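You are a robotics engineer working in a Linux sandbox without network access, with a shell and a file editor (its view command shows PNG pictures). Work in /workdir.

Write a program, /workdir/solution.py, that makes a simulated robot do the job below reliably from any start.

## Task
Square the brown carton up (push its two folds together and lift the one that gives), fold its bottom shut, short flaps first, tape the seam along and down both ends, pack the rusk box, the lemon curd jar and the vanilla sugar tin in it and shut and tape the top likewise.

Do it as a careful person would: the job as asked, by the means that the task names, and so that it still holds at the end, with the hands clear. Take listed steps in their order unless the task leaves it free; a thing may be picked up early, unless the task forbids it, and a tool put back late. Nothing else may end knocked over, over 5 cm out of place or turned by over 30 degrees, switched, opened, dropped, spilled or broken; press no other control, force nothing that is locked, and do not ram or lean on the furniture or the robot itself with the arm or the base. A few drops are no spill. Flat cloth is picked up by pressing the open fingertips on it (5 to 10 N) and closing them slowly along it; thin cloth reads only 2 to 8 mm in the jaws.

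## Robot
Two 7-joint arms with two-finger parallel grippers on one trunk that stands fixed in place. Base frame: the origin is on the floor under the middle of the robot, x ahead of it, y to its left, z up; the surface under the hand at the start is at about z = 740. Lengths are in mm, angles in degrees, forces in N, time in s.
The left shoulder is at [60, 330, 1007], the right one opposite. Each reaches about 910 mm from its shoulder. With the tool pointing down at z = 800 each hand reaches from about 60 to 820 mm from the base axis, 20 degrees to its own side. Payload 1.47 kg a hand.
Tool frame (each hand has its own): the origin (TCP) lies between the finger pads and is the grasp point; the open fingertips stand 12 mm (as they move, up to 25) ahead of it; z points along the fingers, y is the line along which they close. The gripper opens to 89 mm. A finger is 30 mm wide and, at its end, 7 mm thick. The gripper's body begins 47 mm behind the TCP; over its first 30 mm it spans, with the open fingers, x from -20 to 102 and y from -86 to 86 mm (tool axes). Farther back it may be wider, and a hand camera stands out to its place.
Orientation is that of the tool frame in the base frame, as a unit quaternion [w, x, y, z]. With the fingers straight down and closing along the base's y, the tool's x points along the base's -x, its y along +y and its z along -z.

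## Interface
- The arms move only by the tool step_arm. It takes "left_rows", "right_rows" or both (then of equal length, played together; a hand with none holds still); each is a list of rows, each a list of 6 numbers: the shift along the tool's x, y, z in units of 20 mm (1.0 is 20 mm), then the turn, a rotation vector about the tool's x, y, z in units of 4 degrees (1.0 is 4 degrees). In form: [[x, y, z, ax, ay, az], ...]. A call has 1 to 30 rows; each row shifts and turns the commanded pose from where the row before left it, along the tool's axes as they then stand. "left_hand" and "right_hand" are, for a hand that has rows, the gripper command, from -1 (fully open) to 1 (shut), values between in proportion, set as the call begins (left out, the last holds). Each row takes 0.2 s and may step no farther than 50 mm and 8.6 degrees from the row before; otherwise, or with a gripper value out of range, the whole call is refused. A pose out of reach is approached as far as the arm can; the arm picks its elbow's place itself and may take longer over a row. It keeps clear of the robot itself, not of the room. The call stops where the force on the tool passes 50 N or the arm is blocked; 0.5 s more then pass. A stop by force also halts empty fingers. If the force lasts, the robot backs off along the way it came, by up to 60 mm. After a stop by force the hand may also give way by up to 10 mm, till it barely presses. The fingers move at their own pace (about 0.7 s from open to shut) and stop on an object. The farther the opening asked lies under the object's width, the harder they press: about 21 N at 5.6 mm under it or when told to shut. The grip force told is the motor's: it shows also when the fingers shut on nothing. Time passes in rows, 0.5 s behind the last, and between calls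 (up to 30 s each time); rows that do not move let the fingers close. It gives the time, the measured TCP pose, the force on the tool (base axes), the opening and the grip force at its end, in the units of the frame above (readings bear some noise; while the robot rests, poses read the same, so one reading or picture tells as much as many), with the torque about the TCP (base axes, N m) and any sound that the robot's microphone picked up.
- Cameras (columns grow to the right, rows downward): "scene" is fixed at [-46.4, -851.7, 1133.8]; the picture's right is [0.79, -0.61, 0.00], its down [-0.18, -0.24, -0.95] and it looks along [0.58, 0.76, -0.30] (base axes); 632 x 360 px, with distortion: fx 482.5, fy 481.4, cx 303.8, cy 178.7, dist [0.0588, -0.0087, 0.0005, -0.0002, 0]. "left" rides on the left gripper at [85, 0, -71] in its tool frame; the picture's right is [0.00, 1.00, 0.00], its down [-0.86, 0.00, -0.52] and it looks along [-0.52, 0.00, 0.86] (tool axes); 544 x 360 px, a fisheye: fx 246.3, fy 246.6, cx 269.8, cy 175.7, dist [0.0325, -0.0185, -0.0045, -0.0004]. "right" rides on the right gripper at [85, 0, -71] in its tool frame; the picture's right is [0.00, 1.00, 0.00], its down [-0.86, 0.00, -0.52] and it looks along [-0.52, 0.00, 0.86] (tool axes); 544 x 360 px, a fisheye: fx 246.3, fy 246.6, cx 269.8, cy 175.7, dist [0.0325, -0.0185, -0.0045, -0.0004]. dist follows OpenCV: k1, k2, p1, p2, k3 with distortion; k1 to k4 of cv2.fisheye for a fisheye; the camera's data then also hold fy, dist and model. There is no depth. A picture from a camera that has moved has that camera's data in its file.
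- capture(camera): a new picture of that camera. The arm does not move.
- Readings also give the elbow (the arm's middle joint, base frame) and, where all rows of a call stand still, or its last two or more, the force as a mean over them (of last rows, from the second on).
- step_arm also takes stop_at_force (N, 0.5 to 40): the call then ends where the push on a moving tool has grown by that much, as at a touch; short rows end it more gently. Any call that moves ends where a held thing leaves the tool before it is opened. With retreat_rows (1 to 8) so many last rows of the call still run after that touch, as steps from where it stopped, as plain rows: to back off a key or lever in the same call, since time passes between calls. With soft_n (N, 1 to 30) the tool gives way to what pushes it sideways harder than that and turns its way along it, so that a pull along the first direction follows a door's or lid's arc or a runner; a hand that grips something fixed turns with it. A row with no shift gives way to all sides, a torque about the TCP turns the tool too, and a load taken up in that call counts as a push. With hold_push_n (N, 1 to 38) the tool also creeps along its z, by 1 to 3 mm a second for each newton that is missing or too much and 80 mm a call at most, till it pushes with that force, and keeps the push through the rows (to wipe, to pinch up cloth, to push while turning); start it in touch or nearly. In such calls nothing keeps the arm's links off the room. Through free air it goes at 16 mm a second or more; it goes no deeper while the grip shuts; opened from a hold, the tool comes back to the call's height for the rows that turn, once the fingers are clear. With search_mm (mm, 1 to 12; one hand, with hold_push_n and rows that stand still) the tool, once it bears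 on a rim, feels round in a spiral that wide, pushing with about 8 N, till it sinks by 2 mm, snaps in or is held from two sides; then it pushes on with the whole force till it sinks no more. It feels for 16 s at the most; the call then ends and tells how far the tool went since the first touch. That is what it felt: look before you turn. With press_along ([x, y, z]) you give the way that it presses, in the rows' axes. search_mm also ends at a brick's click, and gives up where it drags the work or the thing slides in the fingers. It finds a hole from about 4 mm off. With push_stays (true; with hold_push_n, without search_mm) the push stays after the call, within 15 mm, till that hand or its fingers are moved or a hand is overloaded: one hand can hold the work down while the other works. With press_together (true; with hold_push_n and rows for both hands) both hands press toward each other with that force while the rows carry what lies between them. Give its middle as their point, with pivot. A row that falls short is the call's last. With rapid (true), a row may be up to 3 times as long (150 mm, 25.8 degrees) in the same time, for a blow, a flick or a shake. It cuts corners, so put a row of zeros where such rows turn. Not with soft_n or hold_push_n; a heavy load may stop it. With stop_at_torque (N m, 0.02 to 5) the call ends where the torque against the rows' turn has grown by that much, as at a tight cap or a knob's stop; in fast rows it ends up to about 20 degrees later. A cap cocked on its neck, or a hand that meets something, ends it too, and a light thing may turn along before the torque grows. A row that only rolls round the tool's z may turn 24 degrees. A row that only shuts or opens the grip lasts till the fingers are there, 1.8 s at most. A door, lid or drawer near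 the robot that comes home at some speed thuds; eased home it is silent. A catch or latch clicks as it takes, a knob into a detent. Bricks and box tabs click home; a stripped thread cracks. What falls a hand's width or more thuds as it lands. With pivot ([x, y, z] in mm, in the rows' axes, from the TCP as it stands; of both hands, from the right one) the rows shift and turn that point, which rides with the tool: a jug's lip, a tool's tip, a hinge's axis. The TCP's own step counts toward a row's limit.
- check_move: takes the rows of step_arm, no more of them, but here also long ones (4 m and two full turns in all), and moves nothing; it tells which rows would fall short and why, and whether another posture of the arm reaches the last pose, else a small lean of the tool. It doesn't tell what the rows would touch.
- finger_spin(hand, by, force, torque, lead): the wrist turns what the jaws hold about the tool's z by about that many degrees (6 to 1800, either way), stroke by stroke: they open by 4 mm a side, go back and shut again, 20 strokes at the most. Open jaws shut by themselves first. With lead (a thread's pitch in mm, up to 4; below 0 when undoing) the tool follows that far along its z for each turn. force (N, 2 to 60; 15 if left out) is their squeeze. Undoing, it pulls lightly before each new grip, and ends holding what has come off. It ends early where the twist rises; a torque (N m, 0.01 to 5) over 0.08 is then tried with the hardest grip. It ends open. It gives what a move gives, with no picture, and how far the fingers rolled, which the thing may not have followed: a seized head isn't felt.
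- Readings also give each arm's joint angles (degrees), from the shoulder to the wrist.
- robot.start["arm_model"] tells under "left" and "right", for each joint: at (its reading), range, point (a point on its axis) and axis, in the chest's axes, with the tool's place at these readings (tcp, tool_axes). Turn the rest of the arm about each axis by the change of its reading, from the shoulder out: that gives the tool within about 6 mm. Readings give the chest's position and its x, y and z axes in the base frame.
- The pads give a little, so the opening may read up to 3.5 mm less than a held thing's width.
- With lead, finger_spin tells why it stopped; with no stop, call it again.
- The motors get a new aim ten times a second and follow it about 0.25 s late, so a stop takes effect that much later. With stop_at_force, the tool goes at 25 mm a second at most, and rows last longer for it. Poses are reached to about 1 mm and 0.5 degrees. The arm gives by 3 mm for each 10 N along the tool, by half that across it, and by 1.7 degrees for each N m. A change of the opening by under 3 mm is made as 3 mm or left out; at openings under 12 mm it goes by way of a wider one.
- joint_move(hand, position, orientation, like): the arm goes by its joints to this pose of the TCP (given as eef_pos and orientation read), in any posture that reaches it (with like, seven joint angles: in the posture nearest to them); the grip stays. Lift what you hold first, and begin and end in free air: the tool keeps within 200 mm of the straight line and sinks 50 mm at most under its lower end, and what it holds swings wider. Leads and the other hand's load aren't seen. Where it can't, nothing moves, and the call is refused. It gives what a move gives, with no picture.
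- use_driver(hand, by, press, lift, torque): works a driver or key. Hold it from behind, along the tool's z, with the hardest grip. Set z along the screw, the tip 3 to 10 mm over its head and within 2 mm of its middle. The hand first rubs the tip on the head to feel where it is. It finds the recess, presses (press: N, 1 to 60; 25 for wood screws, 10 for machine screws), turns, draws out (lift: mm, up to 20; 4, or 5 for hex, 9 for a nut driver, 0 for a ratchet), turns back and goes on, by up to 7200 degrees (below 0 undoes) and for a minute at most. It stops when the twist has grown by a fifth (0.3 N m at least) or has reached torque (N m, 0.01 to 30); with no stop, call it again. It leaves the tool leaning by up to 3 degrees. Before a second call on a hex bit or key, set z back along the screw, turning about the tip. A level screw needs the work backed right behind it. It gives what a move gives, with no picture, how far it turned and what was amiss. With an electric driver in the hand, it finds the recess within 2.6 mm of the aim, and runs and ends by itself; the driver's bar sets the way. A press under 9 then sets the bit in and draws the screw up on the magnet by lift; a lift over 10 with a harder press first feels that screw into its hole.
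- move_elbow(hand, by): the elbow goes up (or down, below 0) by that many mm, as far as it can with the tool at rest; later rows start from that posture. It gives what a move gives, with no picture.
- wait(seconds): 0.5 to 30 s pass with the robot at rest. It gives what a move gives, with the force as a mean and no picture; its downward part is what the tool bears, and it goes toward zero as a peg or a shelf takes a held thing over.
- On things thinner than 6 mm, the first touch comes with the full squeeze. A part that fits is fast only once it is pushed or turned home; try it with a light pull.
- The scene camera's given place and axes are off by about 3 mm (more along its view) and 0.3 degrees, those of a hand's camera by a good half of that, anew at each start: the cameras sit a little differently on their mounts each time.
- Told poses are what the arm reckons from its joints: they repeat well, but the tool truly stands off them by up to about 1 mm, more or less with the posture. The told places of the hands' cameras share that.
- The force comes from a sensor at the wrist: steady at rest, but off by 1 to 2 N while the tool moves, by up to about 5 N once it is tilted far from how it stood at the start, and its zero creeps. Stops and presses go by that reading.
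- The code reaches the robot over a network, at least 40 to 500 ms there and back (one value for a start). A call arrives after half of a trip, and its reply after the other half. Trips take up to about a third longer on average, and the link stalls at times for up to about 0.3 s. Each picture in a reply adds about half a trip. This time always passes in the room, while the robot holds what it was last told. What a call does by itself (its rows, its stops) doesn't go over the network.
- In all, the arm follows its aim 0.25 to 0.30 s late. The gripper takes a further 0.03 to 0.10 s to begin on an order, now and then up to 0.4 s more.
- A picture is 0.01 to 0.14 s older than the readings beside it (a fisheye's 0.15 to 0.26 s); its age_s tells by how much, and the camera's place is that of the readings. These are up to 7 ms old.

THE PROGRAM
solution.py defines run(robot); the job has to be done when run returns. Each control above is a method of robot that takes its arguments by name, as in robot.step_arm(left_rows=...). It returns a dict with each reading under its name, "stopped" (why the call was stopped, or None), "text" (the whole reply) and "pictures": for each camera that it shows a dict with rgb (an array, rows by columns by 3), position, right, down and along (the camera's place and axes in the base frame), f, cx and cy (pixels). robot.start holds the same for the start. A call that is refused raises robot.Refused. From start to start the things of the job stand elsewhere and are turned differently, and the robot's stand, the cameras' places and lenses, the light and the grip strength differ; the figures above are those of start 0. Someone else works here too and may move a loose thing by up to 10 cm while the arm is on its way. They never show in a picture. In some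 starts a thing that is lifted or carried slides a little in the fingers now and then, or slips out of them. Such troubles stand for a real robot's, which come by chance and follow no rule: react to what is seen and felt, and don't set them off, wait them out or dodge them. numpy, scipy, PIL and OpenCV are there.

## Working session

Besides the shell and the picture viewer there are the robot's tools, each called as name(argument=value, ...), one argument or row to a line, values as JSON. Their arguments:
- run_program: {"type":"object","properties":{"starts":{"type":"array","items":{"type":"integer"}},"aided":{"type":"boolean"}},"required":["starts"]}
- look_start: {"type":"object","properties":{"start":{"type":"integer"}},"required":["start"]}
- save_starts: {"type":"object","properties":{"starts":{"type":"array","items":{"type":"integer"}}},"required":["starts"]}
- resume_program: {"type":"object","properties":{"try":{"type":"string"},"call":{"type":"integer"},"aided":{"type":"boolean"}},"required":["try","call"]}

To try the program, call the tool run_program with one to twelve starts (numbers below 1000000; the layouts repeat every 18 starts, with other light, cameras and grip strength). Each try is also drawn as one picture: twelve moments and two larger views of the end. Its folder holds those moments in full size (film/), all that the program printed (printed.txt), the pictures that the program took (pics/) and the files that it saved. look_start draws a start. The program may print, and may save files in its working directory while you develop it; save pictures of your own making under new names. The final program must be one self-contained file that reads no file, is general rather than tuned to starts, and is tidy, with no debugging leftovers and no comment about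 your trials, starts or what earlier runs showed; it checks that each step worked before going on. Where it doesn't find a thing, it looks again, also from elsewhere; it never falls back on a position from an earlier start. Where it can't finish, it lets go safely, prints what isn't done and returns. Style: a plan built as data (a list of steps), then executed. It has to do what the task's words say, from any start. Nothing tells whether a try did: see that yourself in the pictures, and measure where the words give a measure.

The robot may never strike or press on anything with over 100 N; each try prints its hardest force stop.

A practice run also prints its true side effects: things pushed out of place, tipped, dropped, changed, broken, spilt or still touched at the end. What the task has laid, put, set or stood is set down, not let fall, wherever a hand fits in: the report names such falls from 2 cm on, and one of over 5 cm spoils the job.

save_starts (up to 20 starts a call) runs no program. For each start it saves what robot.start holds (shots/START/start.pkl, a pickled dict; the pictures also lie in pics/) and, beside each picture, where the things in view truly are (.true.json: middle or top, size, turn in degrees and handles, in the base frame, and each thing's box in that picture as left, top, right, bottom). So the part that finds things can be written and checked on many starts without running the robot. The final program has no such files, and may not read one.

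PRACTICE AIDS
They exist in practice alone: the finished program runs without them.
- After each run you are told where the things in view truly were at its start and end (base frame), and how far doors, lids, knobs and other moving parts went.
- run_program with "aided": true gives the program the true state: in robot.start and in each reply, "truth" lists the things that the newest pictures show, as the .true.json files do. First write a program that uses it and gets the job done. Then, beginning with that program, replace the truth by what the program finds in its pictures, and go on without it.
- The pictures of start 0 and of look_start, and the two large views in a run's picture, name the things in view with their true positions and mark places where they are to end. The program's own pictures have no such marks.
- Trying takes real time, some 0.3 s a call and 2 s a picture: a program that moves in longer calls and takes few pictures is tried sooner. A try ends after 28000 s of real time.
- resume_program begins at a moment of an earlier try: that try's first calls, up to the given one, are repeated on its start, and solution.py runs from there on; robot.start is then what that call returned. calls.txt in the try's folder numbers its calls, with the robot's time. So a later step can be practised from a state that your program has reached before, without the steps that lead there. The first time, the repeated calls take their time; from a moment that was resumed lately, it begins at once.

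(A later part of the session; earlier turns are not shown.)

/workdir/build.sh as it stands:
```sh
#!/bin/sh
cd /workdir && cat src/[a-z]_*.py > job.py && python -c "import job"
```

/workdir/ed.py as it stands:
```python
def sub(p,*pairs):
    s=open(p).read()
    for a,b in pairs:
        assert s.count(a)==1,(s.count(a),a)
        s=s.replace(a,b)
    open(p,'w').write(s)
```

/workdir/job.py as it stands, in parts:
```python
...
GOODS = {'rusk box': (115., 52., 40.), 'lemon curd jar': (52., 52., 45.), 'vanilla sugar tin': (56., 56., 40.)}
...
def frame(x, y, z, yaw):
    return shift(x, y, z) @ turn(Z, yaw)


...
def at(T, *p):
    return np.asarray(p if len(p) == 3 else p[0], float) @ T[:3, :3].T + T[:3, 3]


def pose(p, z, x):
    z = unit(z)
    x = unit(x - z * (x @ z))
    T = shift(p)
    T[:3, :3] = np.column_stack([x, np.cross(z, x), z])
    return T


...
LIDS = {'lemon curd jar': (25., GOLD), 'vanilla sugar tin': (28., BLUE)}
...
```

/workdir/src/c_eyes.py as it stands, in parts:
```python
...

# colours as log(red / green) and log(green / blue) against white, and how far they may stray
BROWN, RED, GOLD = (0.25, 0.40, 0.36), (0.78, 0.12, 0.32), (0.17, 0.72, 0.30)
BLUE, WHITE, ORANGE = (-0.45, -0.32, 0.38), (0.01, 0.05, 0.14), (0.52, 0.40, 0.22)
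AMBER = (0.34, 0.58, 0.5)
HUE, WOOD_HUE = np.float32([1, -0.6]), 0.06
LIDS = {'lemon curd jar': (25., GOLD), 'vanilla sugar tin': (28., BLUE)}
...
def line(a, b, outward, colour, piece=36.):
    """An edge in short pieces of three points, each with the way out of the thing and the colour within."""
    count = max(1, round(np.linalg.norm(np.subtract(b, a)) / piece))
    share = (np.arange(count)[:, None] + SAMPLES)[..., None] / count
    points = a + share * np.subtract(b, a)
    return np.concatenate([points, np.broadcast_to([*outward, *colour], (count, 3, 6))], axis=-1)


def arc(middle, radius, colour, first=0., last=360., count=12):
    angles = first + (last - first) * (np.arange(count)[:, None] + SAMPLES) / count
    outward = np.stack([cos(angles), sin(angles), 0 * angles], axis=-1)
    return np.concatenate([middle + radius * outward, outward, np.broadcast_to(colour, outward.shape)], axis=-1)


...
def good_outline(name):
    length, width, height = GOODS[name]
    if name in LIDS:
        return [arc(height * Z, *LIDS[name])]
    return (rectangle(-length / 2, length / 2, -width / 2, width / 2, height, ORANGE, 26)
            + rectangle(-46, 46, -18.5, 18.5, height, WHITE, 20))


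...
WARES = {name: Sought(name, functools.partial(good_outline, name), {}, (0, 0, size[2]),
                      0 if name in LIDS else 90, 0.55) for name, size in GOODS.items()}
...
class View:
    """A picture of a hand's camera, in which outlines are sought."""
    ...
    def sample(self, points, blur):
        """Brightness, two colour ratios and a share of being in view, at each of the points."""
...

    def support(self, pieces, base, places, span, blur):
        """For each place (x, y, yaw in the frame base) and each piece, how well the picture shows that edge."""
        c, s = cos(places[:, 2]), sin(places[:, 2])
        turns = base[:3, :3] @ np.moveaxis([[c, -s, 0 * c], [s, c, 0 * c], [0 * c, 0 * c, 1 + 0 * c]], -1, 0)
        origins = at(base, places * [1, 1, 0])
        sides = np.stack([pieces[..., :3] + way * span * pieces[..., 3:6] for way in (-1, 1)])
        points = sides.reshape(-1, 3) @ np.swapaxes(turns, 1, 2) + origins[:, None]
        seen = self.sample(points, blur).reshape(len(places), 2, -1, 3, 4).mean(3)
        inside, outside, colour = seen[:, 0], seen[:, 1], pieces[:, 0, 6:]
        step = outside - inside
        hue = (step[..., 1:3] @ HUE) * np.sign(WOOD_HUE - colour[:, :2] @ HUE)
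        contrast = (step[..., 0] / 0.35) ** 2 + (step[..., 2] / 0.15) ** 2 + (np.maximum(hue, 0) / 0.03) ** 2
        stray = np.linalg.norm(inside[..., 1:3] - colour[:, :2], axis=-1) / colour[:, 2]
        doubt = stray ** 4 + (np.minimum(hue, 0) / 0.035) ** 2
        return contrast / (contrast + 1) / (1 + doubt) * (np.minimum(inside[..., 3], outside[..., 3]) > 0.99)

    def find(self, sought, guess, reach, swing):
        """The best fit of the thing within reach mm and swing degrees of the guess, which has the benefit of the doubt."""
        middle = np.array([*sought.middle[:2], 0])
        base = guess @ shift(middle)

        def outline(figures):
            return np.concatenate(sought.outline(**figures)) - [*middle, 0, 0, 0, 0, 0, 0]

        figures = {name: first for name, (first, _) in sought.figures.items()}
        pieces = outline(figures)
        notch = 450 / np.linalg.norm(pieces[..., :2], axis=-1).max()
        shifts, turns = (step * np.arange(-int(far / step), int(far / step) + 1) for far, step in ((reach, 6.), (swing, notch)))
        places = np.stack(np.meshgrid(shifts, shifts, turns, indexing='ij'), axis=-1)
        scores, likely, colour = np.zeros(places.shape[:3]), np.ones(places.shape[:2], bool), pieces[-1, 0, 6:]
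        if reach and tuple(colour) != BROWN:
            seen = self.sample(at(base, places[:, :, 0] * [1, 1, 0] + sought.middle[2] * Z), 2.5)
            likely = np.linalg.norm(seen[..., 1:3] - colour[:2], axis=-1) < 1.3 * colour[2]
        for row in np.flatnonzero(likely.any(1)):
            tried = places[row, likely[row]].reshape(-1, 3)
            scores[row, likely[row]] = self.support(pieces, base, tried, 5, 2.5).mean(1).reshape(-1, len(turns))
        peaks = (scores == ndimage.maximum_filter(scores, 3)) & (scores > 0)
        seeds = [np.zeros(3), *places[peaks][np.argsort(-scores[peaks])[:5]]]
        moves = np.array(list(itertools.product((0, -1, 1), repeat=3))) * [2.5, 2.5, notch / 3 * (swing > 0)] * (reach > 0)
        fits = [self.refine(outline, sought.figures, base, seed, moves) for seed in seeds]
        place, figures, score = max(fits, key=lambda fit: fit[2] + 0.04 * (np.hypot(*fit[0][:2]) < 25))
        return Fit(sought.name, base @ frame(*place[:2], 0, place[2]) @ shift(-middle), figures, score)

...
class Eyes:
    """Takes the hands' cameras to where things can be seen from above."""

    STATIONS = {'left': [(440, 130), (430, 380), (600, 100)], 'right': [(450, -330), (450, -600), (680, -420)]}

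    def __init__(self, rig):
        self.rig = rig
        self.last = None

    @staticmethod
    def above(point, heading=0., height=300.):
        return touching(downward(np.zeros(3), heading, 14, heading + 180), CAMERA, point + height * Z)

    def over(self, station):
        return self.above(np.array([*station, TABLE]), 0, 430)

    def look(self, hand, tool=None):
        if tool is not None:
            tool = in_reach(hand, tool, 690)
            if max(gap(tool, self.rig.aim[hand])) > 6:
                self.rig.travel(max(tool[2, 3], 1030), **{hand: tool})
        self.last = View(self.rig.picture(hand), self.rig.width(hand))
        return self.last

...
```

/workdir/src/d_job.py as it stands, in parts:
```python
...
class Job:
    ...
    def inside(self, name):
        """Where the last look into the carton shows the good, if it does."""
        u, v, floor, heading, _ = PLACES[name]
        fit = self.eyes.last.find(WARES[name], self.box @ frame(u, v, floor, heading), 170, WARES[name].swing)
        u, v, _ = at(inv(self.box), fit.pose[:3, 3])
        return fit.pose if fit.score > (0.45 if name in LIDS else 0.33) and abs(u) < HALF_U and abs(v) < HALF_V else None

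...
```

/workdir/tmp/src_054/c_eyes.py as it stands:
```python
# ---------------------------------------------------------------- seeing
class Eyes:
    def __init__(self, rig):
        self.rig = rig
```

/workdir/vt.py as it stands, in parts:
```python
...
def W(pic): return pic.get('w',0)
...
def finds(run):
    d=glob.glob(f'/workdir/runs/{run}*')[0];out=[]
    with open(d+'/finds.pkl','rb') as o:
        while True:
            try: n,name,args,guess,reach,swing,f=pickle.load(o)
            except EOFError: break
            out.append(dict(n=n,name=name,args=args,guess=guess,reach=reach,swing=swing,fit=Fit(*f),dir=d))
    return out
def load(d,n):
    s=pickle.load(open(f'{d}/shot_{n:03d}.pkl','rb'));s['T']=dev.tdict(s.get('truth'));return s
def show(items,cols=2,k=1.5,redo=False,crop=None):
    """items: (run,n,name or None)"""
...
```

```bash
cd /workdir; for s in 8 10 11 13; do echo "--- $s"; sed -n '/== step 18 /,/== step 19 /p' runs/059_start$s/log.txt | sed 's/q\[[^]]*\]//g; s/  */ /g' | cut -c1-150 | head -24; done
```

```text
--- 8
== step 18 k18 (resume call 268) raise the long top flaps
 SEE#272 spread 0.53 [ 425 -168 793] -95 err [-1.3 -0.8 0.8] skew=3 long=-54 uneven=-1 | btf=-51 ftf=-52 ltf=0 lw=92 rtf=-0 1.1s
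 SEE#272 open 0.60 [ 454 -171 793] -95 err [-0.7 28.6 0.8] skew=3 long=-10 uneven=-2 | btf=-51 ftf=-52 ltf=0 lw=92 rtf=-0 0.7s
 #273 t626 step23 l:[475 0 828] F[-0.3 0.1 0.6] w45 r:[ 440 -343 823] F[-0.3 0.7 -0.3] w45 
 #274 t627 step4 l:[474 -14 830] F[0. 0. 0.6] w45 r:[ 442 -330 825] F[-0.4 0.3 -1. ] w45 
 #275 t630 step10 l:[474 -32 829] F[-1. 7.9 2.5] w46 r:[ 445 -313 825] F[-0.8 -6. -0.7] w45 
 #276 t634 step18 l:[448 -31 838] F[-0.3 7.5 -0.5] w45 r:[ 412 -311 834] F[ 0.5 -7. -2.4] w46 
 #277 t635 step4 l:[448 -31 830] F[-0.3 6.9 1.4] w45 r:[ 412 -311 825] F[ 0.7 -7.3 0.4] w46 
 #278 t637 step6 l:[450 -9 890] F[-0.4 0.2 0.2] w45 r:[ 408 -332 885] F[-0.2 0.7 -0.8] w45 
 #279 t638 step3 l:[461 87 921] F[-0.1 -0.2 0.4] w45 
 #280 t644 step25 r:[ 361 -161 1131] F[-0.4 0.1 -0.4] w45 
 SEE#282 spread 0.49 [ 397 -166 793] -97 err [-2.3 -0.9 0.4] skew=2 long=-55 uneven=2 | btf=-51 ftf=-52 ltf=0 lw=92 rtf=-0 1.2s
 SEE#282 open 0.58 [ 437 -172 793] -97 err [-1.3 39. 0.1] skew=2 long=-9 uneven=3 | btf=-51 ftf=-52 ltf=0 lw=92 rtf=-0 0.7s
 #283 t651 step15 r:[ 611 -167 900] F[-0.4 0. 0. ] w0 
 #284 t658 step30 l:[ 276 -117 966] F[-0.2 0.3 0.6] w0 
 #285 t659 step3 l:[ 270 -124 901] F[ 0.3 -0.1 2. ] w0 
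 #286 t666 step30 l:[ 361 -136 921] F[0.1 0.2 0.5] w0 r:[ 518 -158 922] F[-0.2 0.1 -0.4] w0 
 #287 t668 step7 l:[ 325 -132 919] F[-0.3 0.2 0.2] w0 r:[ 555 -162 920] F[ 0. -0.4 -0.7] w0 
 #288 t669 step4 l:[ 326 -132 989] F[-0.2 -0.2 0.3] w0 r:[ 554 -162 989] F[-0.1 -0.5 -0.2] w0 
 #289 t671 step7 l:[353 100 989] F[-0.1 0. 0.4] w0 
 #290 t675 step16 r:[ 372 -165 1119] F[-0.2 -0.1 -0.2] w0 
 SEE#292 open 0.58 [ 436 -172 793] -97 err [-1.1 38.4 0.1] skew=2 long=-8 uneven=1 | btf=-51 ftf=-52 ltf=0 lw=92 rtf=-0 0.7s
 SEE#292 spread 0.48 [ 398 -166 793] -96 err [-2.5 -0.4 0.6] skew=1 long=-54 uneven=5 | btf=-51 ftf=-52 ltf=0 lw=92 rtf=-0 1.2s
 SEE#292 spread flaps 0.24 [ 417 -171 793] -97 err [-0.1 19. 0.1] long=-52 uneven=7 | 0.1s
--- 10
== step 18 k18 (resume call 262) raise the long top flaps
 SEE#266 spread 0.51 [ 429 -169 793] -96 err [-3.7 0.8 -0. ] skew=2 long=-56 uneven=1 | btf=-51 ftf=-52 ltf=0 lw=92 rtf=-0 1.1s
 SEE#266 open 0.58 [ 464 -175 793] -96 err [-2.2 36.5 -0. ] skew=3 long=-10 uneven=3 | btf=-51 ftf=-52 ltf=0 lw=92 rtf=-0 0.7s
 #267 t648 step23 l:[487 -4 829] F[-0.6 -0.4 0. ] w45 r:[ 448 -348 825] F[ 0.4 0.3 -0.9] w45 
 #268 t650 step4 l:[486 -18 829] F[0. 0. 0.6] w45 r:[ 450 -332 824] F[ 0.2 0.6 -0.8] w45 
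 #269 t653 step10 l:[485 -35 829] F[-1.2 8. 1.7] w46 r:[ 452 -316 824] F[-0.4 -6.8 -0.4] w46 
 #270 t657 step18 l:[449 -31 838] F[-0.5 8.1 -0.5] w45 r:[ 413 -311 834] F[ 1.6 -7.7 -0.6] w46 
 #271 t659 step4 l:[449 -31 829] F[-1.5 8.7 2.5] w46 r:[ 413 -311 825] F[ 1.7 -7.8 0.6] w46 
 #272 t661 step6 l:[450 -10 889] F[-0.1 0. 0.3] w45 r:[ 408 -332 884] F[ 0.2 0.5 -0.4] w45 
 #273 t662 step3 l:[460 87 921] F[-0.1 -0.5 0.6] w45 
 #274 t668 step25 r:[ 361 -160 1129] F[ 0.3 -0.3 -0.5] w45 
 SEE#276 spread 0.50 [ 392 -165 793] -97 err [-4. 1. -0.7] skew=2 long=-55 uneven=1 | btf=-51 ftf=-52 ltf=0 lw=92 rtf=-0 1.1s
 SEE#276 open 0.58 [ 431 -169 793] -96 err [-3.7 40.1 -0.4] skew=1 long=-9 uneven=2 | btf=-51 ftf=-52 ltf=0 lw=92 rtf=-0 0.7s
 #277 t675 step15 r:[ 602 -164 898] F[ 0.3 -0.1 -0.3] w0 
 #278 t682 step30 l:[ 271 -118 965] F[-0.3 0. 0.3] w0 
 #279 t683 step3 l:[ 265 -125 900] F[ 0.2 -0.2 1.9] w0 
 #280 t690 step30 l:[ 355 -133 922] F[-0.2 -0.2 0.6] w0 r:[ 514 -153 923] F[ 0.6 0.2 -0.2] w0 
 #281 t692 step7 l:[ 319 -129 918] F[-0.1 0. 0.2] w0 r:[ 550 -158 920] F[ 0.5 0. -0.8] w0 
 #282 t694 step4 l:[ 319 -129 989] F[-0.2 -0.2 0.3] w0 r:[ 550 -158 991] F[ 0.8 -0.3 -0.7] w0 
 #283 t696 step7 l:[344 102 990] F[-0.3 -0.1 0.3] w0 
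 #284 t700 step16 r:[ 366 -162 1119] F[-0.1 0.1 -0.5] w0 
 SEE#286 open 0.54 [ 431 -169 793] -96 err [-4.3 40.1 -0.4] skew=-1 long=-8 uneven=1 | btf=-51 ftf=-52 ltf=0 lw=92 rtf=-0 0.7s
 SEE#286 spread 0.45 [ 393 -165 793] -97 err [-3.8 1.6 -0.6] skew=2 long=-55 uneven=3 | btf=-51 ftf=-52 ltf=0 lw=92 rtf=-0 1.1s
 SEE#286 spread flaps 0.16 [ 424 -175 793] -96 err [ 2.2 34.1 -0.4] long=-50 uneven=4 | 0.1s
--- 11
== step 18 k18 (resume call 271) raise the long top flaps
 SEE#275 spread 0.51 [ 428 -169 793] -97 err [-5.4 2. -0. ] skew=3 long=-57 uneven=1 | btf=-52 ftf=-52 ltf=0 lw=92 rtf=-0 1.0s
 SEE#275 open 0.52 [ 427 -168 793] -98 err [-5.4 1.7 -0.6] skew=2 long=11 uneven=-3 | btf=-52 ftf=-52 ltf=0 lw=92 rtf=-0 0.6s
 #276 t626 step15 r:[ 600 -166 899] F[-0.5 0. 0.3] w0 
 #277 t631 step21 l:[ 260 -121 898] F[-0.4 -0.4 0.6] w0 
 #278 t638 step30 l:[ 353 -130 922] F[-1. -0.6 0.6] w0 r:[ 510 -154 923] F[ 0.4 0.1 -0.2] w0 
 #279 t640 step7 l:[ 316 -127 920] F[-0.2 -0.4 0.2] w0 r:[ 546 -158 920] F[-0.6 0. 0.3] w0 
 #280 t641 step4 l:[ 317 -126 989] F[-0.3 -0.3 0.2] w0 r:[ 545 -158 989] F[-0.5 0.1 0.3] w0 
 #281 t643 step7 l:[344 105 990] F[-0.6 -0.5 0.3] w0 
 #282 t647 step16 r:[ 363 -161 1120] F[0.3 0.7 0.8] w0 
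 SEE#284 open 0.66 [ 427 -169 793] -98 err [-5.1 1.7 -0.8] skew=2 long=2 uneven=-2 | btf=3 ftf=-1 ltf=0 lw=92 rtf=-0 0.7s
 SEE#284 spread 0.32 [ 429 -169 793] -96 err [-5.4 3.8 0.9] skew=4 long=-43 uneven=-1 | btf=3 ftf=-1 ltf=0 lw=92 rtf=-0 1.1s
 SEE#284 spread flaps 0.14 [ 427 -168 793] -98 err [-5.4 1.7 -0.8] long=-47 uneven=-1 | 0.1s
== step 19 k19 (resume call 282) fold the short top flaps
--- 13
== step 18 k19 (resume call 289) raise the long top flaps
 SEE#293 spread 0.57 [ 431 -168 793] -96 err [-3.8 3.1 -0.4] skew=2 long=-57 uneven=-0 | btf=-51 ftf=-52 ltf=0 lw=92 rtf=-0 1.1s
 SEE#293 open 0.66 [ 430 -167 793] -97 err [-3.8 2. -0.7] skew=2 long=13 uneven=-1 | btf=-51 ftf=-52 ltf=0 lw=92 rtf=-0 0.7s
 #294 t704 step15 r:[ 603 -163 900] F[0.5 0.5 0.3] w0 
 #295 t709 step21 l:[ 263 -120 899] F[ 0.4 -0.2 0.2] w0 
 #296 t716 step30 l:[ 355 -131 922] F[-0.4 0.6 0.3] w0 r:[ 512 -151 923] F[1.2 0.2 0.1] w0 
 #297 t718 step7 l:[ 319 -126 920] F[ 0.5 -0.1 -0.2] w0 r:[ 549 -156 921] F[0.6 0.5 0. ] w0 
 #298 t720 step4 l:[ 319 -126 990] F[ 0.5 -0.3 -0.1] w0 r:[ 548 -156 991] F[ 0.6 0.6 -0.1] w0 
 #299 t722 step7 l:[344 105 990] F[1. 0.2 0.4] w0 
 #300 t726 step16 r:[ 366 -159 1119] F[ 0.6 -0.6 -0.2] w0 
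 SEE#302 open 0.72 [ 430 -167 793] -97 err [-4.7 2. -0.7] skew=2 long=2 uneven=-4 | btf=3 ftf=-2 ltf=0 lw=92 rtf=-0 0.7s
 SEE#302 spread 0.34 [ 422 -166 793] -99 err [-4.5 -6.5 -3.3] skew=0 long=-45 uneven=-2 | btf=3 ftf=-2 ltf=0 lw=92 rtf=-0 1.1s
 SEE#302 spread flaps 0.16 [ 433 -165 793] -97 err [-6.5 4.5 -0.7] long=-33 uneven=1 | 0.1s
== step 19 k20 (resume call 300) fold the short top flaps
```

```bash
cd /workdir && for s in 7 12; do grep -h "SEE.* lemon" runs/059_start$s/log.txt | sed 's/  */ /g' | cut -c1-100 | head -8; done; grep -n -B12 -A6 "TROUBLE" runs/059_start7/log.txt | sed 's/  */ /g' | cut -c1-170 | head -50
```

```text
 SEE#5 lemon curd jar 0.52 [394 237 750] 0 err [-2.5 0.3 0. ] | 0.0s
 SEE#8 lemon curd jar 0.88 [392 238 750] 0 err [-0.1 0.4 0. ] | 0.0s
 SEE#339 lemon curd jar 0.29 [ 359 -201 748] 52 err [-170.2 406.4 0. ] | 0.0s
 SEE#343 lemon curd jar 0.88 [392 238 750] 0 err [0.3 0.2 0. ] | 0.0s
 SEE#347 lemon curd jar 0.28 [396 224 750] 0 err [-9.7 10.8 0. ] | 0.0s
 SEE#355 lemon curd jar 0.30 [ 369 -113 748] 52 err [-139. 322.8 0. ] | 0.0s
 SEE#359 lemon curd jar 0.88 [392 238 750] 0 err [ 0.4 -0.1 0. ] | 0.0s
 SEE#363 lemon curd jar 0.06 [391 232 750] 0 err [-1.8 5.5 0. ] | 0.0s
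 SEE#5 lemon curd jar 0.42 [382 263 750] 0 err [0.7 5. 0. ] | 0.0s
 SEE#8 lemon curd jar 0.88 [381 268 750] 0 err [-3.1 1.4 0. ] | 0.0s
 SEE#233 lemon curd jar 0.32 [ 368 -207 748] 50 err [414.7 228.4 0. ] | 0.0s
 SEE#238 lemon curd jar 0.87 [380 268 750] 0 err [-3.2 0.9 0. ] | 0.0s
 SEE#243 lemon curd jar 0.29 [383 256 750] 0 err [6.3 9.3 0. ] | 0.0s
 SEE#252 lemon curd jar 0.31 [ 380 -109 748] 50 err [323.6 189.4 0. ] | 0.0s
 SEE#257 lemon curd jar 0.87 [381 268 750] 0 err [-3.4 1.1 0. ] | 0.0s
 SEE#262 lemon curd jar 0.36 [381 258 750] 0 err [5.3 6.8 0. ] | 0.0s
138- #141 t390 step5 r:[ 379 -386 1038] F[ -2.9 -17.2 8.8] w23 q[ -1 10 -24 100 19 120 -24] 
139-== step 9 k9 (resume call 141) put the tape gun down
140- #142 t396 step21 r:[ 374 -397 1116] F[ 0.2 0.2 -4. ] w22 q[ 0 9 -23 87 13 132 -14] 
141- #143 t399 step10 l:[ 405 -15 1055] F[-0.9 2.7 -2. ] w0 q[ 103 -38 -54 136 -40 35 -115] 
142- #144 t406 step30 r:[ 644 -480 802] F[ 0.5 0.1 -3.8] w22 q[ -7 28 -7 116 120 18 -132] 
143- #147 t412 step12 r:[ 644 -479 767] F[ 0.8 0. -2.2] w22 q[ -6 33 -9 114 128 22 -139] stopped in row 12 (right hand): the force on the tool changed by as much as was a
144- #148 t414 step1 r:[ 645 -479 768] F[1.5 0.1 2.2] w44 q[ -6 33 -9 114 126 20 -138] 
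145- #149 t415 step2 r:[ 644 -479 837] F[0.5 0.4 0.1] w44 q[ -7 24 -7 118 114 16 -125] 
146-== step 10 k10 (resume call 149) have the tape gun out of the way
147-== step 11 k11 (resume call 149) check the tape on the bottom
148- #150 t417 step3 l:[ 428 84 1055] F[-0.7 2.7 -2.2] w0 q[ 91 -52 -54 141 -42 43 -126] 
149- #151 t422 step20 r:[ 361 -170 1128] F[ 0.1 -0.3 0.2] w44 q[ -8 -41 28 125 11 80 28] 
150:TROUBLE the right hand fell short by 6 mm and 1 degrees | [1110, 706, 696, 610, 590, 341, 59, 241] llow a turn about the tool's z of: [210.0, -290.0] chest position: 
151- TRUE [354.0, -166.0, 866.0] -103.0 90 bBf=90 btf=1 bw=88 fBf=90 ftf=0 lBf=90 ltf=0 lw=92 rBf=90 rtf=-0 rusk box:[342.0, 163.0, 770.0]156.0,0 lemon curd jar:[392.0, 2
152- TRUE [354.0, -166.0, 866.0] -103.0 90 bBf=90 btf=1 bw=88 fBf=90 ftf=0 lBf=90 ltf=0 lw=92 rBf=90 rw=92 rusk box:[342.0, 163.0, 770.0]156.0,0 lemon curd jar:[392.0, 23
153-Could not check the tape on the bottom: the right hand fell short by 6 mm and 1 degrees.
154- #154 t425 step2 l:[ 423 92 1068] F[-0.8 2.7 -2. ] w0 q[ 90 -54 -51 141 -41 46 -126] r:[ 358 -169 1142] F[ 0.4 -0.1 0.4] w44 q[ -8 -41 27 122 11 82 28] 
155- #155 t431 step26 l:[ 400 501 1029] F[ 0.1 -0.1 -0.2] w0 q[ 26 -28 -43 125 -19 77 -9] 
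156- #156 t433 move0 l:[ 400 500 1029] F[0.1 0.1 0. ] w0 q[ -2 -21 -21 126 -8 74 -20] 
--
168-== step 8 k13 (resume call 165) tape the bottom seam and both ends
169- #166 t468 step10 r:[ 359 -239 1130] F[ 0.5 -0.1 0.3] w0 q[ 21 -41 1 128 -8 81 36] 
170- SEE#168 held shut 0.46 [ 431 -186 866] -104 err [ 0.5 0.7 -0.5] skew=-3 | bBf=90 fBf=90 lBf=90 lw=92 rBf=90 0.3s
171- #169 t474 step14 r:[ 590 -485 993] F[0.6 0. 0.6] w0 q[ 16 7 -36 110 12 52 -31] 
172- SEE#171 tape gun 0.93 [ 843 -497 770] 5 | 0.1s
173- SEE#171 upturned tape gun 0.66 [ 840 -433 770] 4 | 0.1s
174- #172 t480 step10 r:[ 645 -478 783] F[0.6 0.1 0.4] w44 q[ 3 32 -19 116 125 24 -132] 
175- #173 t484 step12 r:[ 644 -480 767] F[ 1.3 -0.2 2.2] w44 q[ 3 34 -19 115 126 25 -133] stopped in row 12 (right hand): the force on the tool changed by as much as was 
176- #174 t485 step1 r:[ 644 -479 767] F[-0.9 0.5 4.8] w22 q[ 4 34 -20 115 127 25 -133] 
177- #177 t490 step5 r:[ 644 -478 801] F[ 0.5 -0.1 -4.1] w22 q[ 4 29 -19 117 123 23 -130] 
178- ! hands 63 at row 38/42 gun-left 23 at 30
179- #178 t495 step30 r:[ 442 -408 1049] F[0.5 0.2 0. ] w0 q[ 14 1 -30 101 7 99 -10] stopped in row 20 (right hand): the held thing left the tool; the commanded pose is n
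180:TROUBLE the right hand lost what it held | [1084, 272, 59, 226] 0.0, 0.0], [0.0, 1.0, 0.0], [0.0, 0.0, 1.0]] stopped in row 20 (right hand): the held thing left the t
181- TRUE [359.0, -154.0, 866.0] -106.0 90 bBf=90 btf=1 bw=88 fBf=90 ftf=-0 lBf=90 ltf=0 lw=92 rBf=90 rw=92 rusk box:[342.0, 163.0, 770.0]156.0,0 lemon curd jar:[392.0, 2
182- TRUE [359.0, -154.0, 866.0] -106.0 90 bBf=90 btf=1 bw=88 fBf=90 ftf=-0 lBf=90 ltf=0 lw=92 rBf=90 rtf=-0 rw=92 rusk box:[342.0, 163.0, 770.0]156.0,0 lemon curd jar:[3
183-Could not tape the bottom seam and both ends: the right hand lost what it held.
184- #181 t498 step4 l:[ 413 -199 1000] F[-1.1 3.3 -2.2] w0 q[ 80 10 -24 118 2 12 -129] r:[ 447 -411 1063] F[0.3 0. 0.1] w0 q[ 13 2 -30 98 8 102 -11] 
185- #182 t505 step26 l:[ 398 500 1030] F[ 0.4 0.3 -0.2] w0 q[ 16 -25 -36 126 -15 75 -13] 
186- #183 t507 step8 r:[ 400 -500 1030] F[0.7 0. 0.3] w0 q[ 9 -22 -30 126 -11 75 -16] 
--
339- #335 t925 step12 r:[ 358 -163 1130] F[ 0.9 -0.2 0.8] w58 q[ 20 -35 10 124 -2 79 35] 
340- SEE#337 spread 0.56 [ 422 -168 793] -96 err [-0.5 -0.8 0.2] skew=2 long=-57 uneven=-2 | btf=-52 ftf=-52 ltf=0 lw=92 rtf=-0 1.2s
341- SEE#337 rusk box 0.67 [ 424 -169 743] -6 err [ 2.3 0.2 -1.4] | 0.4s
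342-== step 16 k24 (resume call 335) pack the lemon curd jar
343- SEE#339 spread 0.56 [ 422 -169 793] -95 err [-0.3 -0.6 0.5] skew=2 long=-57 uneven=-3 | btf=-52 ftf=-52 ltf=0 lw=92 rtf=-0 1.2s
344- SEE#339 lemon curd jar 0.29 [ 359 -201 748] 52 err [-170.2 406.4 0. ] | 0.0s
345- #340 t936 step14 r:[ 398 -501 1028] F[0.5 0. 0.5] w58 q[ 11 -23 -32 126 -12 75 -15] 
346- #341 t940 step14 l:[ 326 236 1006] F[-0.9 1.6 -0.4] w0 q[ 20 -52 3 155 -3 64 23] 
347- SEE#343 lemon curd jar 0.88 [392 238 750] 0 err [0.3 0.2 0. ] | 0.0s
348- #344 t946 step14 l:[ 400 501 1029] F[ 0.1 0.3 -0.1] w0 q[ 12 -23 -32 126 -13 75 -15] 
```

```bash
cd /workdir && python -c "
from vt import *
show([('059_start7',347,'lemon curd jar'),('059_start7',363,'lemon curd jar'),('059_start12',243,'lemon curd jar'),('059_start7',343,'lemon curd jar')],2,1.0)"; sed -n '/== step 6 k1[4-9]/,$p' runs/059_start7/log.txt | grep -E "==|SEE.*gun|TRUE" | cut -c1-140 | head -12; grep -A1 "lost what" runs/059_start7/log.txt | grep -o "red tape gun.*"
```

```text
== step 6 k14 (resume call 183) have the tape gun at hand
   SEE#187 tape gun 0.87 [ 494 -510  770] -30 err [1.5 2.3 0.8] |  0.1s
   SEE#187 upturned tape gun 0.52 [ 529 -448  770] -29 err [ -0.3 -27.3   2.3] |  0.1s
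   SEE#190 tape gun 0.88 [ 493 -510  770] -30 err [0.5 2.  0.8] |  0.1s
   SEE#190 upturned tape gun 0.68 [ 527 -454  770] -30 err [  1.3 -33.7   0.6] |  0.1s
   SEE#193 tape gun 0.63 [ 493 -512  770] -31 err [1.8 0.  0.4] |  0.0s
== step 7 k15 (resume call 198) fold the long bottom flaps
== step 8 k16 (resume call 218) tape the bottom seam and both ends
   SEE#224 tape gun 0.89 [ 845 -493  770] 5  |  0.1s
   SEE#224 upturned tape gun 0.66 [ 841 -429  770] 5  |  0.1s
== step 9 k17 (resume call 250) put the tape gun down
== step 10 k18 (resume call 258) have the tape gun out of the way
red tape gun:[396.0, -395.0, 769.0]-31.0,0
```

View /workdir/tmp/v.png

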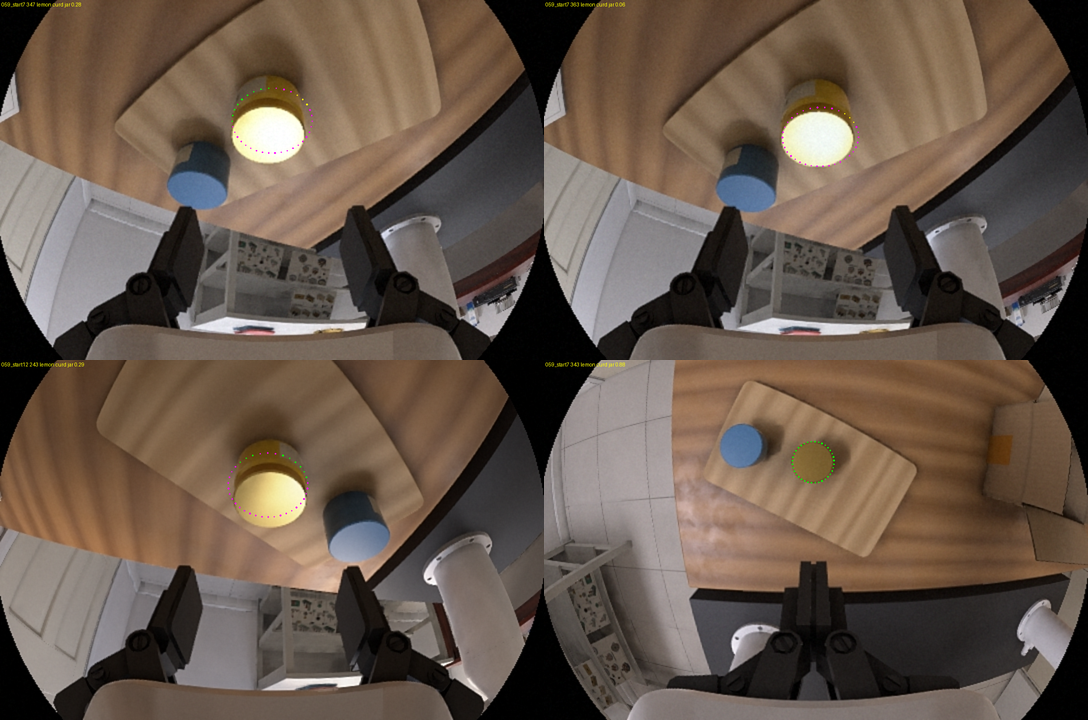

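```bash
cd /workdir && cat > tmp/t3.py <<'E'
import sys;sys.path.insert(0,'/workdir')
from vt import *
import os
rows={n:[] for n in LIDS};wood=[]
for run in sorted(os.listdir('runs')):
    if not run.startswith(('058','059')): continue
    seen=set()
    for f in finds(run):
        n=f['name']
        if n in LIDS and (f['n'],n) not in seen:
            seen.add((f['n'],n));s=load(f['dir'],f['n']);c=s['T'].get(n)
            if not c: continue
            V=View(s['pic'],W(s['pic']));T=frame(*c['centre'][:2],c['centre'][2]-GOODS[n][2]/2,0)
            P=good_outline(n)[0];i=V.sample(at(T,P[...,:3]-5*P[...,3:6]),1.5).reshape(-1,4);o=V.sample(at(T,P[...,:3]+5*P[...,3:6]),1.5).reshape(-1,4)
            if i[:,3].min()<1: continue
            d=np.linalg.norm(s['pic']['position']-T[:3,3])
            rows[n].append((*np.median(i[:,:3],0),np.median(o[:,0]),d,run[9:],f['n']))
for n in rows:
    print(n,len(rows[n]))
    R=sorted(rows[n],key=lambda r:-r[0]+r[3])
    for r in R[:22:2]+R[22::14]: print('  b%.2f rg%.2f gb%.2f out%.2f d%.0f'%r[:5],*r[5:])
E
python tmp/t3.py
```

```text
lemon curd jar 77
  b0.60 rg-0.06 gb0.19 out-0.22 d549 9 320
  b0.83 rg-0.13 gb0.04 out0.03 d202 7 363
  b0.52 rg0.01 gb0.33 out-0.12 d570 2 226
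  b0.57 rg-0.02 gb0.29 out-0.01 d203 7 379
  b0.48 rg-0.00 gb0.33 out-0.07 d570 0 229
  b0.78 rg-0.07 gb0.30 out0.25 d202 12 262
  b0.49 rg0.04 gb0.39 out-0.01 d447 12 5
  b0.72 rg-0.04 gb0.32 out0.25 d200 12 281
  b0.73 rg-0.03 gb0.32 out0.26 d202 12 300
  b0.71 rg-0.02 gb0.34 out0.25 d200 12 243
  b-0.65 rg0.20 gb0.74 out-1.11 d478 13 270
  b0.01 rg0.05 gb0.43 out-0.42 d200 5 247
  b0.24 rg0.08 gb0.37 out0.12 d640 12 290
  b-0.39 rg0.16 gb0.62 out-0.24 d346 8 232
  b-0.49 rg0.18 gb0.68 out-0.30 d429 9 5
vanilla sugar tin 48
  b-0.87 rg-0.32 gb-0.21 out-1.56 d478 9 364
  b-0.93 rg-0.36 gb-0.24 out-1.55 d478 0 269
  b-0.97 rg-0.33 gb-0.22 out-1.57 d478 4 338
  b-0.92 rg-0.34 gb-0.21 out-1.45 d478 2 268
  b-0.92 rg-0.31 gb-0.20 out-1.41 d478 13 291
  b-0.07 rg-0.20 gb-0.24 out-0.26 d549 9 342
  b-0.09 rg-0.24 gb-0.24 out-0.23 d528 10 243
  b0.13 rg-0.29 gb-0.34 out0.05 d200 13 280
  b-0.05 rg-0.28 gb-0.28 out-0.11 d526 2 249
  b0.04 rg-0.19 gb-0.23 out0.01 d594 8 250
  b-0.35 rg-0.44 gb-0.34 out-0.37 d426 13 12
  b-0.28 rg-0.38 gb-0.31 out-0.29 d615 4 319
  b-0.11 rg-0.44 gb-0.34 out-0.02 d444 5 8
```

```bash
cd /workdir && python - <<'E'
from ed import sub
sub('src/c_eyes.py',
("""# colours as log(red / green) and log(green / blue) against white, and how far they may stray
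BROWN, RED, GOLD = (0.25, 0.40, 0.36), (0.78, 0.12, 0.32), (0.17, 0.72, 0.30)
BLUE, WHITE, ORANGE = (-0.45, -0.32, 0.38), (0.01, 0.05, 0.14), (0.52, 0.40, 0.22)
AMBER = (0.34, 0.58, 0.5)
""","""# colours as log(red / green) and log(green / blue) against white, how far they may stray, and how much glare pales them
BROWN, RED, GOLD = (0.25, 0.40, 0.36, 0), (0.78, 0.12, 0.32, 0), (0.17, 0.72, 0.30, 0.75)
BLUE, WHITE, ORANGE = (-0.45, -0.32, 0.36, 0.5), (0.01, 0.05, 0.14, 0), (0.52, 0.40, 0.22, 0)
AMBER = (0.34, 0.58, 0.5, 0)
"""),
("(count, 3, 6))","(count, 3, 7))"),
("np.broadcast_to(colour, outward.shape)]","np.broadcast_to(colour, (count, 3, 4))]"),
("""    def support(self""","""    @staticmethod
    def stray(seen, colour):
        \"\"\"How far the sampled colours lie from the expected ones, in units of what is allowed.\"\"\"
        glare = colour[..., 3:] * np.clip((seen[..., :1] + 0.3) / 1.1, 0, 1)
        return np.linalg.norm(seen[..., 1:3] - colour[..., :2] * (1 - glare), axis=-1) / colour[..., 2]

    def support(self"""),
("""        stray = np.linalg.norm(inside[..., 1:3] - colour[:, :2], axis=-1) / colour[:, 2]
        doubt = stray ** 4 +""","""        doubt = self.stray(inside, colour) ** 4 +"""),
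("- [*middle, 0, 0, 0, 0, 0, 0]","- np.pad(middle, (0, 7))"),
("likely = np.linalg.norm(seen[..., 1:3] - colour[:2], axis=-1) < 1.3 * colour[2]","likely = self.stray(seen, colour) < 1.3"))
E
./build.sh; cat > tmp/t4.py <<'E'
import sys;sys.path.insert(0,'/workdir')
from vt import *
import os,collections
names=sys.argv[1:];rows=collections.defaultdict(list)
for run in sorted(os.listdir('runs')):
    if not run.startswith(('058','059')): continue
    for f in finds(run):
        n=f['name']
        if n in names:
            s=load(f['dir'],f['n']);c=s['T'].get(n)
            fit=View(s['pic'],W(s['pic'])).find(WARES[n],f['guess'],f['reach'],f['swing'])
            e=np.linalg.norm(fit.pose[:2,3]-c['centre'][:2]) if c else 999
            there=bool(c) and np.linalg.norm(at(f['guess'],0,0,0)[:2]-c['centre'][:2])<f['reach']
            rows[n,f['reach'],there].append((round(fit.score,2),round(e),run[9:],f['n']))
for k,v in sorted(rows.items()):
    v.sort();print(k,len(v),v[:4] if k[2] else v[-4:],'maxerr',max(x[1] for x in v) if k[2] else '')
E
python tmp/t4.py "lemon curd jar" "vanilla sugar tin" "rusk box"
```

```text
('lemon curd jar', 18, np.True_) 18 [(0.62, 5, '7', 347), (0.64, 6, '7', 363), (0.66, 4, '5', 247), (0.71, 1, '12', 243)] maxerr 7
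('lemon curd jar', 130, np.True_) 20 [(0.74, 4, '10', 226), (0.85, 4, '12', 276), (0.86, 3, '12', 295), (0.87, 3, '12', 238)] maxerr 4
('lemon curd jar', 170, np.False_) 18 [(0.32, 325, '9', 320), (0.32, 473, '12', 233), (0.33, 455, '8', 228), (0.36, 401, '5', 239)] maxerr 
('lemon curd jar', 170, np.True_) 9 [(0.91, 2, '2', 247), (0.93, 3, '5', 258), (0.93, 7, '4', 317), (0.95, 1, '10', 241)] maxerr 7
('lemon curd jar', 290, np.True_) 12 [(0.86, 5, '0', 6), (0.87, 4, '12', 5), (0.9, 4, '13', 10), (0.93, 2, '7', 5)] maxerr 5
('rusk box', 18, np.True_) 11 [(0.77, 3, '12', 219), (0.78, 1, '4', 282), (0.87, 3, '9', 282), (0.88, 2, '8', 212)] maxerr 3
('rusk box', 130, np.True_) 14 [(0.92, 2, '9', 279), (0.95, 3, '10', 6), (0.95, 3, '10', 205), (0.95, 3, '4', 279)] maxerr 4
('rusk box', 170, np.False_) 12 [(0.17, 621, '8', 204), (0.18, 166, '4', 274), (0.22, 341, '11', 208), (0.29, 357, '0', 206)] maxerr 
('rusk box', 170, np.True_) 13 [(0.35, 2, '9', 295), (0.4, 1, '8', 225), (0.43, 9, '11', 230), (0.51, 3, '5', 237)] maxerr 9
('rusk box', 290, np.True_) 23 [(0.18, 327, '8', 7), (0.21, 43, '10', 3), (0.21, 392, '8', 3), (0.22, 12, '11', 3)] maxerr 392
('vanilla sugar tin', 18, np.True_) 9 [(0.85, 3, '5', 267), (0.9, 2, '4', 326), (0.93, 2, '8', 259), (0.94, 5, '13', 280)] maxerr 5
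('vanilla sugar tin', 130, np.True_) 10 [(0.95, 4, '12', 14), (0.98, 1, '13', 276), (0.98, 2, '2', 253), (0.98, 2, '4', 323)] maxerr 4
('vanilla sugar tin', 170, np.False_) 5 [(0.01, 226, '13', 272), (0.09, 418, '5', 260), (0.12, 278, '8', 250), (0.14, 352, '4', 319)] maxerr 
('vanilla sugar tin', 170, np.True_) 13 [(0.73, 2, '0', 250), (0.75, 3, '11', 273), (0.77, 2, '10', 243), (0.77, 3, '13', 291)] maxerr 4
('vanilla sugar tin', 290, np.False_) 1 [(0.16, 21, '4', 10)] maxerr 
('vanilla sugar tin', 290, np.True_) 13 [(0.16, 383, '4', 7), (0.42, 4, '12', 11), (0.84, 1, '7', 11), (0.94, 2, '8', 15)] maxerr 383
```

```bash
cd /workdir && cat > tmp/t5.py <<'E'
import sys;sys.path.insert(0,'/workdir')
from vt import *
import os
n='rusk box';out=[]
for run in sorted(os.listdir('runs')):
    if not run.startswith(('058','059')): continue
    for f in finds(run):
        if f['name']==n and f['reach'] in(170,18) and f['fit'].score>.33:
            s=load(f['dir'],f['n']);V=View(s['pic'],W(s['pic']));T=f['fit'].pose;E=good_outline(n)
            r=[]
            for P in (np.concatenate(E[:4]),np.concatenate(E[4:])):
                i=np.median(V.sample(at(T,P[...,:3]-3*P[...,3:6]),1.5).reshape(-1,4),0);o=np.median(V.sample(at(T,P[...,:3]+3*P[...,3:6]),1.5).reshape(-1,4),0)
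                r+=[*i[:3],*o[:3]]
            out.append((f['reach'],f['fit'].score,run[9:],np.round(r,2)))
np.set_printoptions(precision=2)
for o in sorted(out,key=lambda o:o[:2])[::2]: print(o[0],'%.2f'%o[1],o[2],o[3][:6],o[3][6:])
E
python tmp/t5.py
```

```text
18 0.77 12 [-0.73  0.56  0.52 -0.83  0.27  0.37] [-0.09  0.05  0.12 -0.71  0.57  0.53]
18 0.87 9 [-0.17  0.46  0.29 -0.35  0.13  0.16] [ 0.44 -0.04 -0.   -0.13  0.43  0.25]
18 0.91 5 [-0.13  0.47  0.36 -0.17  0.18  0.21] [ 0.49 -0.05 -0.01 -0.11  0.46  0.34]
18 0.96 11 [-0.28  0.52  0.49 -0.35  0.19  0.29] [ 0.42 -0.03  0.03 -0.23  0.5   0.43]
18 0.97 10 [-0.62  0.5   0.44 -0.75  0.16  0.24] [ 0.04 -0.03  0.02 -0.58  0.48  0.41]
18 0.98 13 [-0.27  0.5   0.43 -0.28  0.17  0.26] [ 0.35 -0.    0.05 -0.25  0.5   0.42]
170 0.40 8 [-1.25  0.59  0.58 -2.13  0.56  0.63] [-0.44  0.15  0.21 -0.98  0.51  0.52]
170 0.51 5 [-1.11  0.52  0.52 -1.97  0.58  0.7 ] [-0.35  0.11  0.16 -0.78  0.42  0.38]
170 0.57 4 [-1.08  0.54  0.47 -1.87  0.48  0.58] [-0.39  0.15  0.17 -0.87  0.47  0.4 ]
170 0.65 9 [-0.81  0.49  0.4  -2.02  0.58  0.5 ] [-0.05  0.06  0.09 -0.55  0.41  0.34]
170 0.67 7 [-0.84  0.51  0.43 -1.83  0.56  0.58] [-0.03  0.12  0.12 -0.48  0.45  0.37]
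170 0.76 0 [-0.78  0.5   0.41 -2.    0.6   0.57] [-0.07  0.07  0.08 -0.55  0.41  0.33]
```

```bash
cd /workdir && sed -n '/== step 19 /,$p' runs/059_start11/log.txt | grep -E "==|SEE|TRUE" | sed 's/  */ /g' | cut -c1-150 | head -34
```

```text
== step 19 k19 (resume call 282) fold the short top flaps
 SEE#287 open 0.66 [ 427 -169 793] -98 err [-5.1 1.7 -0.5] skew=2 long=2 uneven=-2 | btf=3 ftf=-1 ltf=0 lw=92 rtf=-0 0.6s
 SEE#287 shorts in 0.48 [ 427 -169 793] -97 err [-5.3 1.5 -0.3] left=100 right=101 skew=2 long=2 uneven=-2 | btf=3 ftf=-1 ltf=0 lw=92 rtf=-0 1.4s
 TRUE [509.0, -180.0, 792.0] -100.0 90 btf=3 bw=88 fBf=90 ftf=-1 lBf=90 ltf=2 lw=92 rBf=90 rtf=3 rw=92 rusk box:[440.0, -160.0, 764.0]-10.0,0 lemon cu
 TRUE [509.0, -180.0, 792.0] -100.0 90 bBf=90 btf=3 bw=88 fBf=90 ftf=-1 ltf=2 lw=92 rBf=90 rtf=3 rw=92 rusk box:[440.0, -160.0, 764.0]-10.0,0 lemon cu
== step 19 k20 (resume call 295) fold the short top flaps
 SEE#298 open 0.65 [ 443 -163 793] -100 err [-5.3 8.7 -0.2] skew=2 long=2 uneven=3 | btf=3 ftf=-2 ltf=2 lw=92 rtf=1 0.6s
 SEE#298 shorts in 0.48 [ 440 -161 793] -101 err [-6.8 5.8 -0.8] left=101 right=93 skew=4 long=2 uneven=1 | btf=3 ftf=-2 ltf=2 lw=92 rtf=1 1.5s
 TRUE [517.0, -174.0, 792.0] -103.0 90 btf=3 bw=88 fBf=90 ftf=-2 lBf=90 ltf=2 lw=92 rBf=90 rtf=3 rw=92 rusk box:[449.0, -151.0, 764.0]-13.0,0 lemon cu
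 TRUE [517.0, -174.0, 792.0] -103.0 90 bBf=90 btf=3 bw=88 fBf=90 ftf=-2 ltf=2 lw=92 rBf=90 rtf=3 rw=92 rusk box:[449.0, -151.0, 764.0]-13.0,0 lemon cu
== step 19 k21 (resume call 305) fold the short top flaps
 SEE#308 open 0.56 [ 446 -153 793] -104 err [-4.5 2.2 -0.6] skew=-3 long=2 uneven=-1 | btf=3 ftf=-2 ltf=2 lw=92 rtf=2 0.7s
 SEE#308 shorts in 0.46 [ 444 -158 793] -103 err [0.9 1.8 0.3] left=81 right=101 skew=2 long=2 uneven=-2 | btf=3 ftf=-2 ltf=2 lw=92 rtf=2 1.5s
 SEE#318 open 0.60 [ 425 -172 793] -96 err [-5.3 1. -0.4] skew=1 long=2 uneven=-2 | btf=3 ftf=-2 ltf=2 lw=92 rtf=2 0.6s
 SEE#318 shorts in 0.47 [ 425 -174 793] -96 err [-2.8 1. 0.1] left=98 right=108 skew=-0 long=2 uneven=-3 | btf=3 ftf=-2 ltf=2 lw=92 rtf=2 1.5s
 SEE#326 shorts in 0.50 [ 416 -234 793] -96 err [-10.9 -0.5 0.4] left=75 right=108 skew=-1 long=2 uneven=-3 | btf=3 ftf=-2 ltf=2 lw=92 rtf=27 1.4s
 SEE#326 open 0.46 [ 429 -243 793] -94 err [-3.3 12.4 1.6] skew=4 long=-3 uneven=1 | btf=3 ftf=-2 ltf=2 lw=92 rtf=27 0.6s
 SEE#329 shorts in 0.53 [ 420 -240 793] -96 err [-4.9 3.4 -0.2] left=100 right=108 skew=2 long=1 uneven=-0 | btf=3 ftf=-2 ltf=2 lw=92 rtf=27 1.4s
 SEE#329 open 0.56 [ 423 -243 793] -96 err [-3.1 6.8 -0.2] skew=3 long=2 uneven=1 | btf=3 ftf=-2 ltf=2 lw=92 rtf=27 0.6s
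 TRUE [492.0, -253.0, 792.0] -96.0 90 bBf=90 btf=3 bw=88 ftf=-2 lBf=90 ltf=2 lw=92 rtf=27 rw=92 rusk box:[422.0, -237.0, 764.0]-7.0,0 lemon curd jar:[
 TRUE [492.0, -253.0, 792.0] -96.0 90 bBf=90 btf=3 bw=88 ftf=-2 lBf=90 ltf=2 lw=92 rtf=27 rw=92 rusk box:[422.0, -237.0, 764.0]-7.0,0 lemon curd jar:[
== step 19 k22 (resume call 335) fold the short top flaps
 SEE#338 open 0.55 [ 423 -243 793] -96 err [-2.2 6.6 -0.4] skew=1 long=1 uneven=2 | btf=3 ftf=-2 ltf=2 lw=92 rtf=27 0.7s
 SEE#338 shorts in 0.55 [ 417 -240 793] -96 err [-5.4 0.2 -0.3] left=96 right=95 skew=2 long=1 uneven=-3 | btf=3 ftf=-2 ltf=2 lw=92 rtf=27 1.6s
 SEE#349 open 0.47 [ 425 -177 793] -96 err [ 0.8 5. -0.3] skew=3 long=2 uneven=-0 | btf=3 ftf=-2 ltf=2 lw=92 rtf=27 0.7s
 SEE#349 shorts in 0.50 [ 424 -170 793] -97 err [-6. 3.2 -1. ] left=97 right=94 skew=1 long=1 uneven=-0 | btf=3 ftf=-2 ltf=2 lw=92 rtf=27 1.4s
 SEE#357 shorts in 0.49 [ 411 -237 793] -98 err [-13.6 -0.5 -0.7] left=75 right=101 skew=2 long=2 uneven=-3 | btf=2 ftf=-2 ltf=2 lw=92 rtf=27 1.4s
 SEE#357 open 0.45 [ 422 -249 793] -94 err [-3.3 11.9 3.4] skew=8 long=-4 uneven=-1 | btf=2 ftf=-2 ltf=2 lw=92 rtf=27 0.7s
 SEE#360 shorts in 0.52 [ 414 -246 793] -96 err [-4.6 3.3 0.6] left=103 right=91 skew=3 long=2 uneven=0 | btf=2 ftf=-2 ltf=2 lw=92 rtf=27 1.5s
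 SEE#360 open 0.47 [ 422 -249 793] -96 err [-3.5 12. 1.3] skew=4 long=-4 uneven=-0 | btf=2 ftf=-2 ltf=2 lw=92 rtf=27 0.7s
== step 20 k23 (resume call 358) have the tape gun at hand
== step 21 k24 (resume call 358) fold the long top flaps
 SEE#363 shorts in 0.54 [ 412 -245 793] -97 err [-5.5 1.2 0. ] left=93 right=89 skew=3 long=1 uneven=-1 | btf=2 ftf=-2 ltf=2 lw=92 rtf=27 1.5s
 SEE#373 shorts in 0.53 [ 424 -174 793] -97 err [-3.9 1.2 -1. ] left=98 right=99 skew=-0 long=2 uneven=-3 | btf=2 ftf=-2 ltf=2 lw=92 rtf=27 1.5s
```

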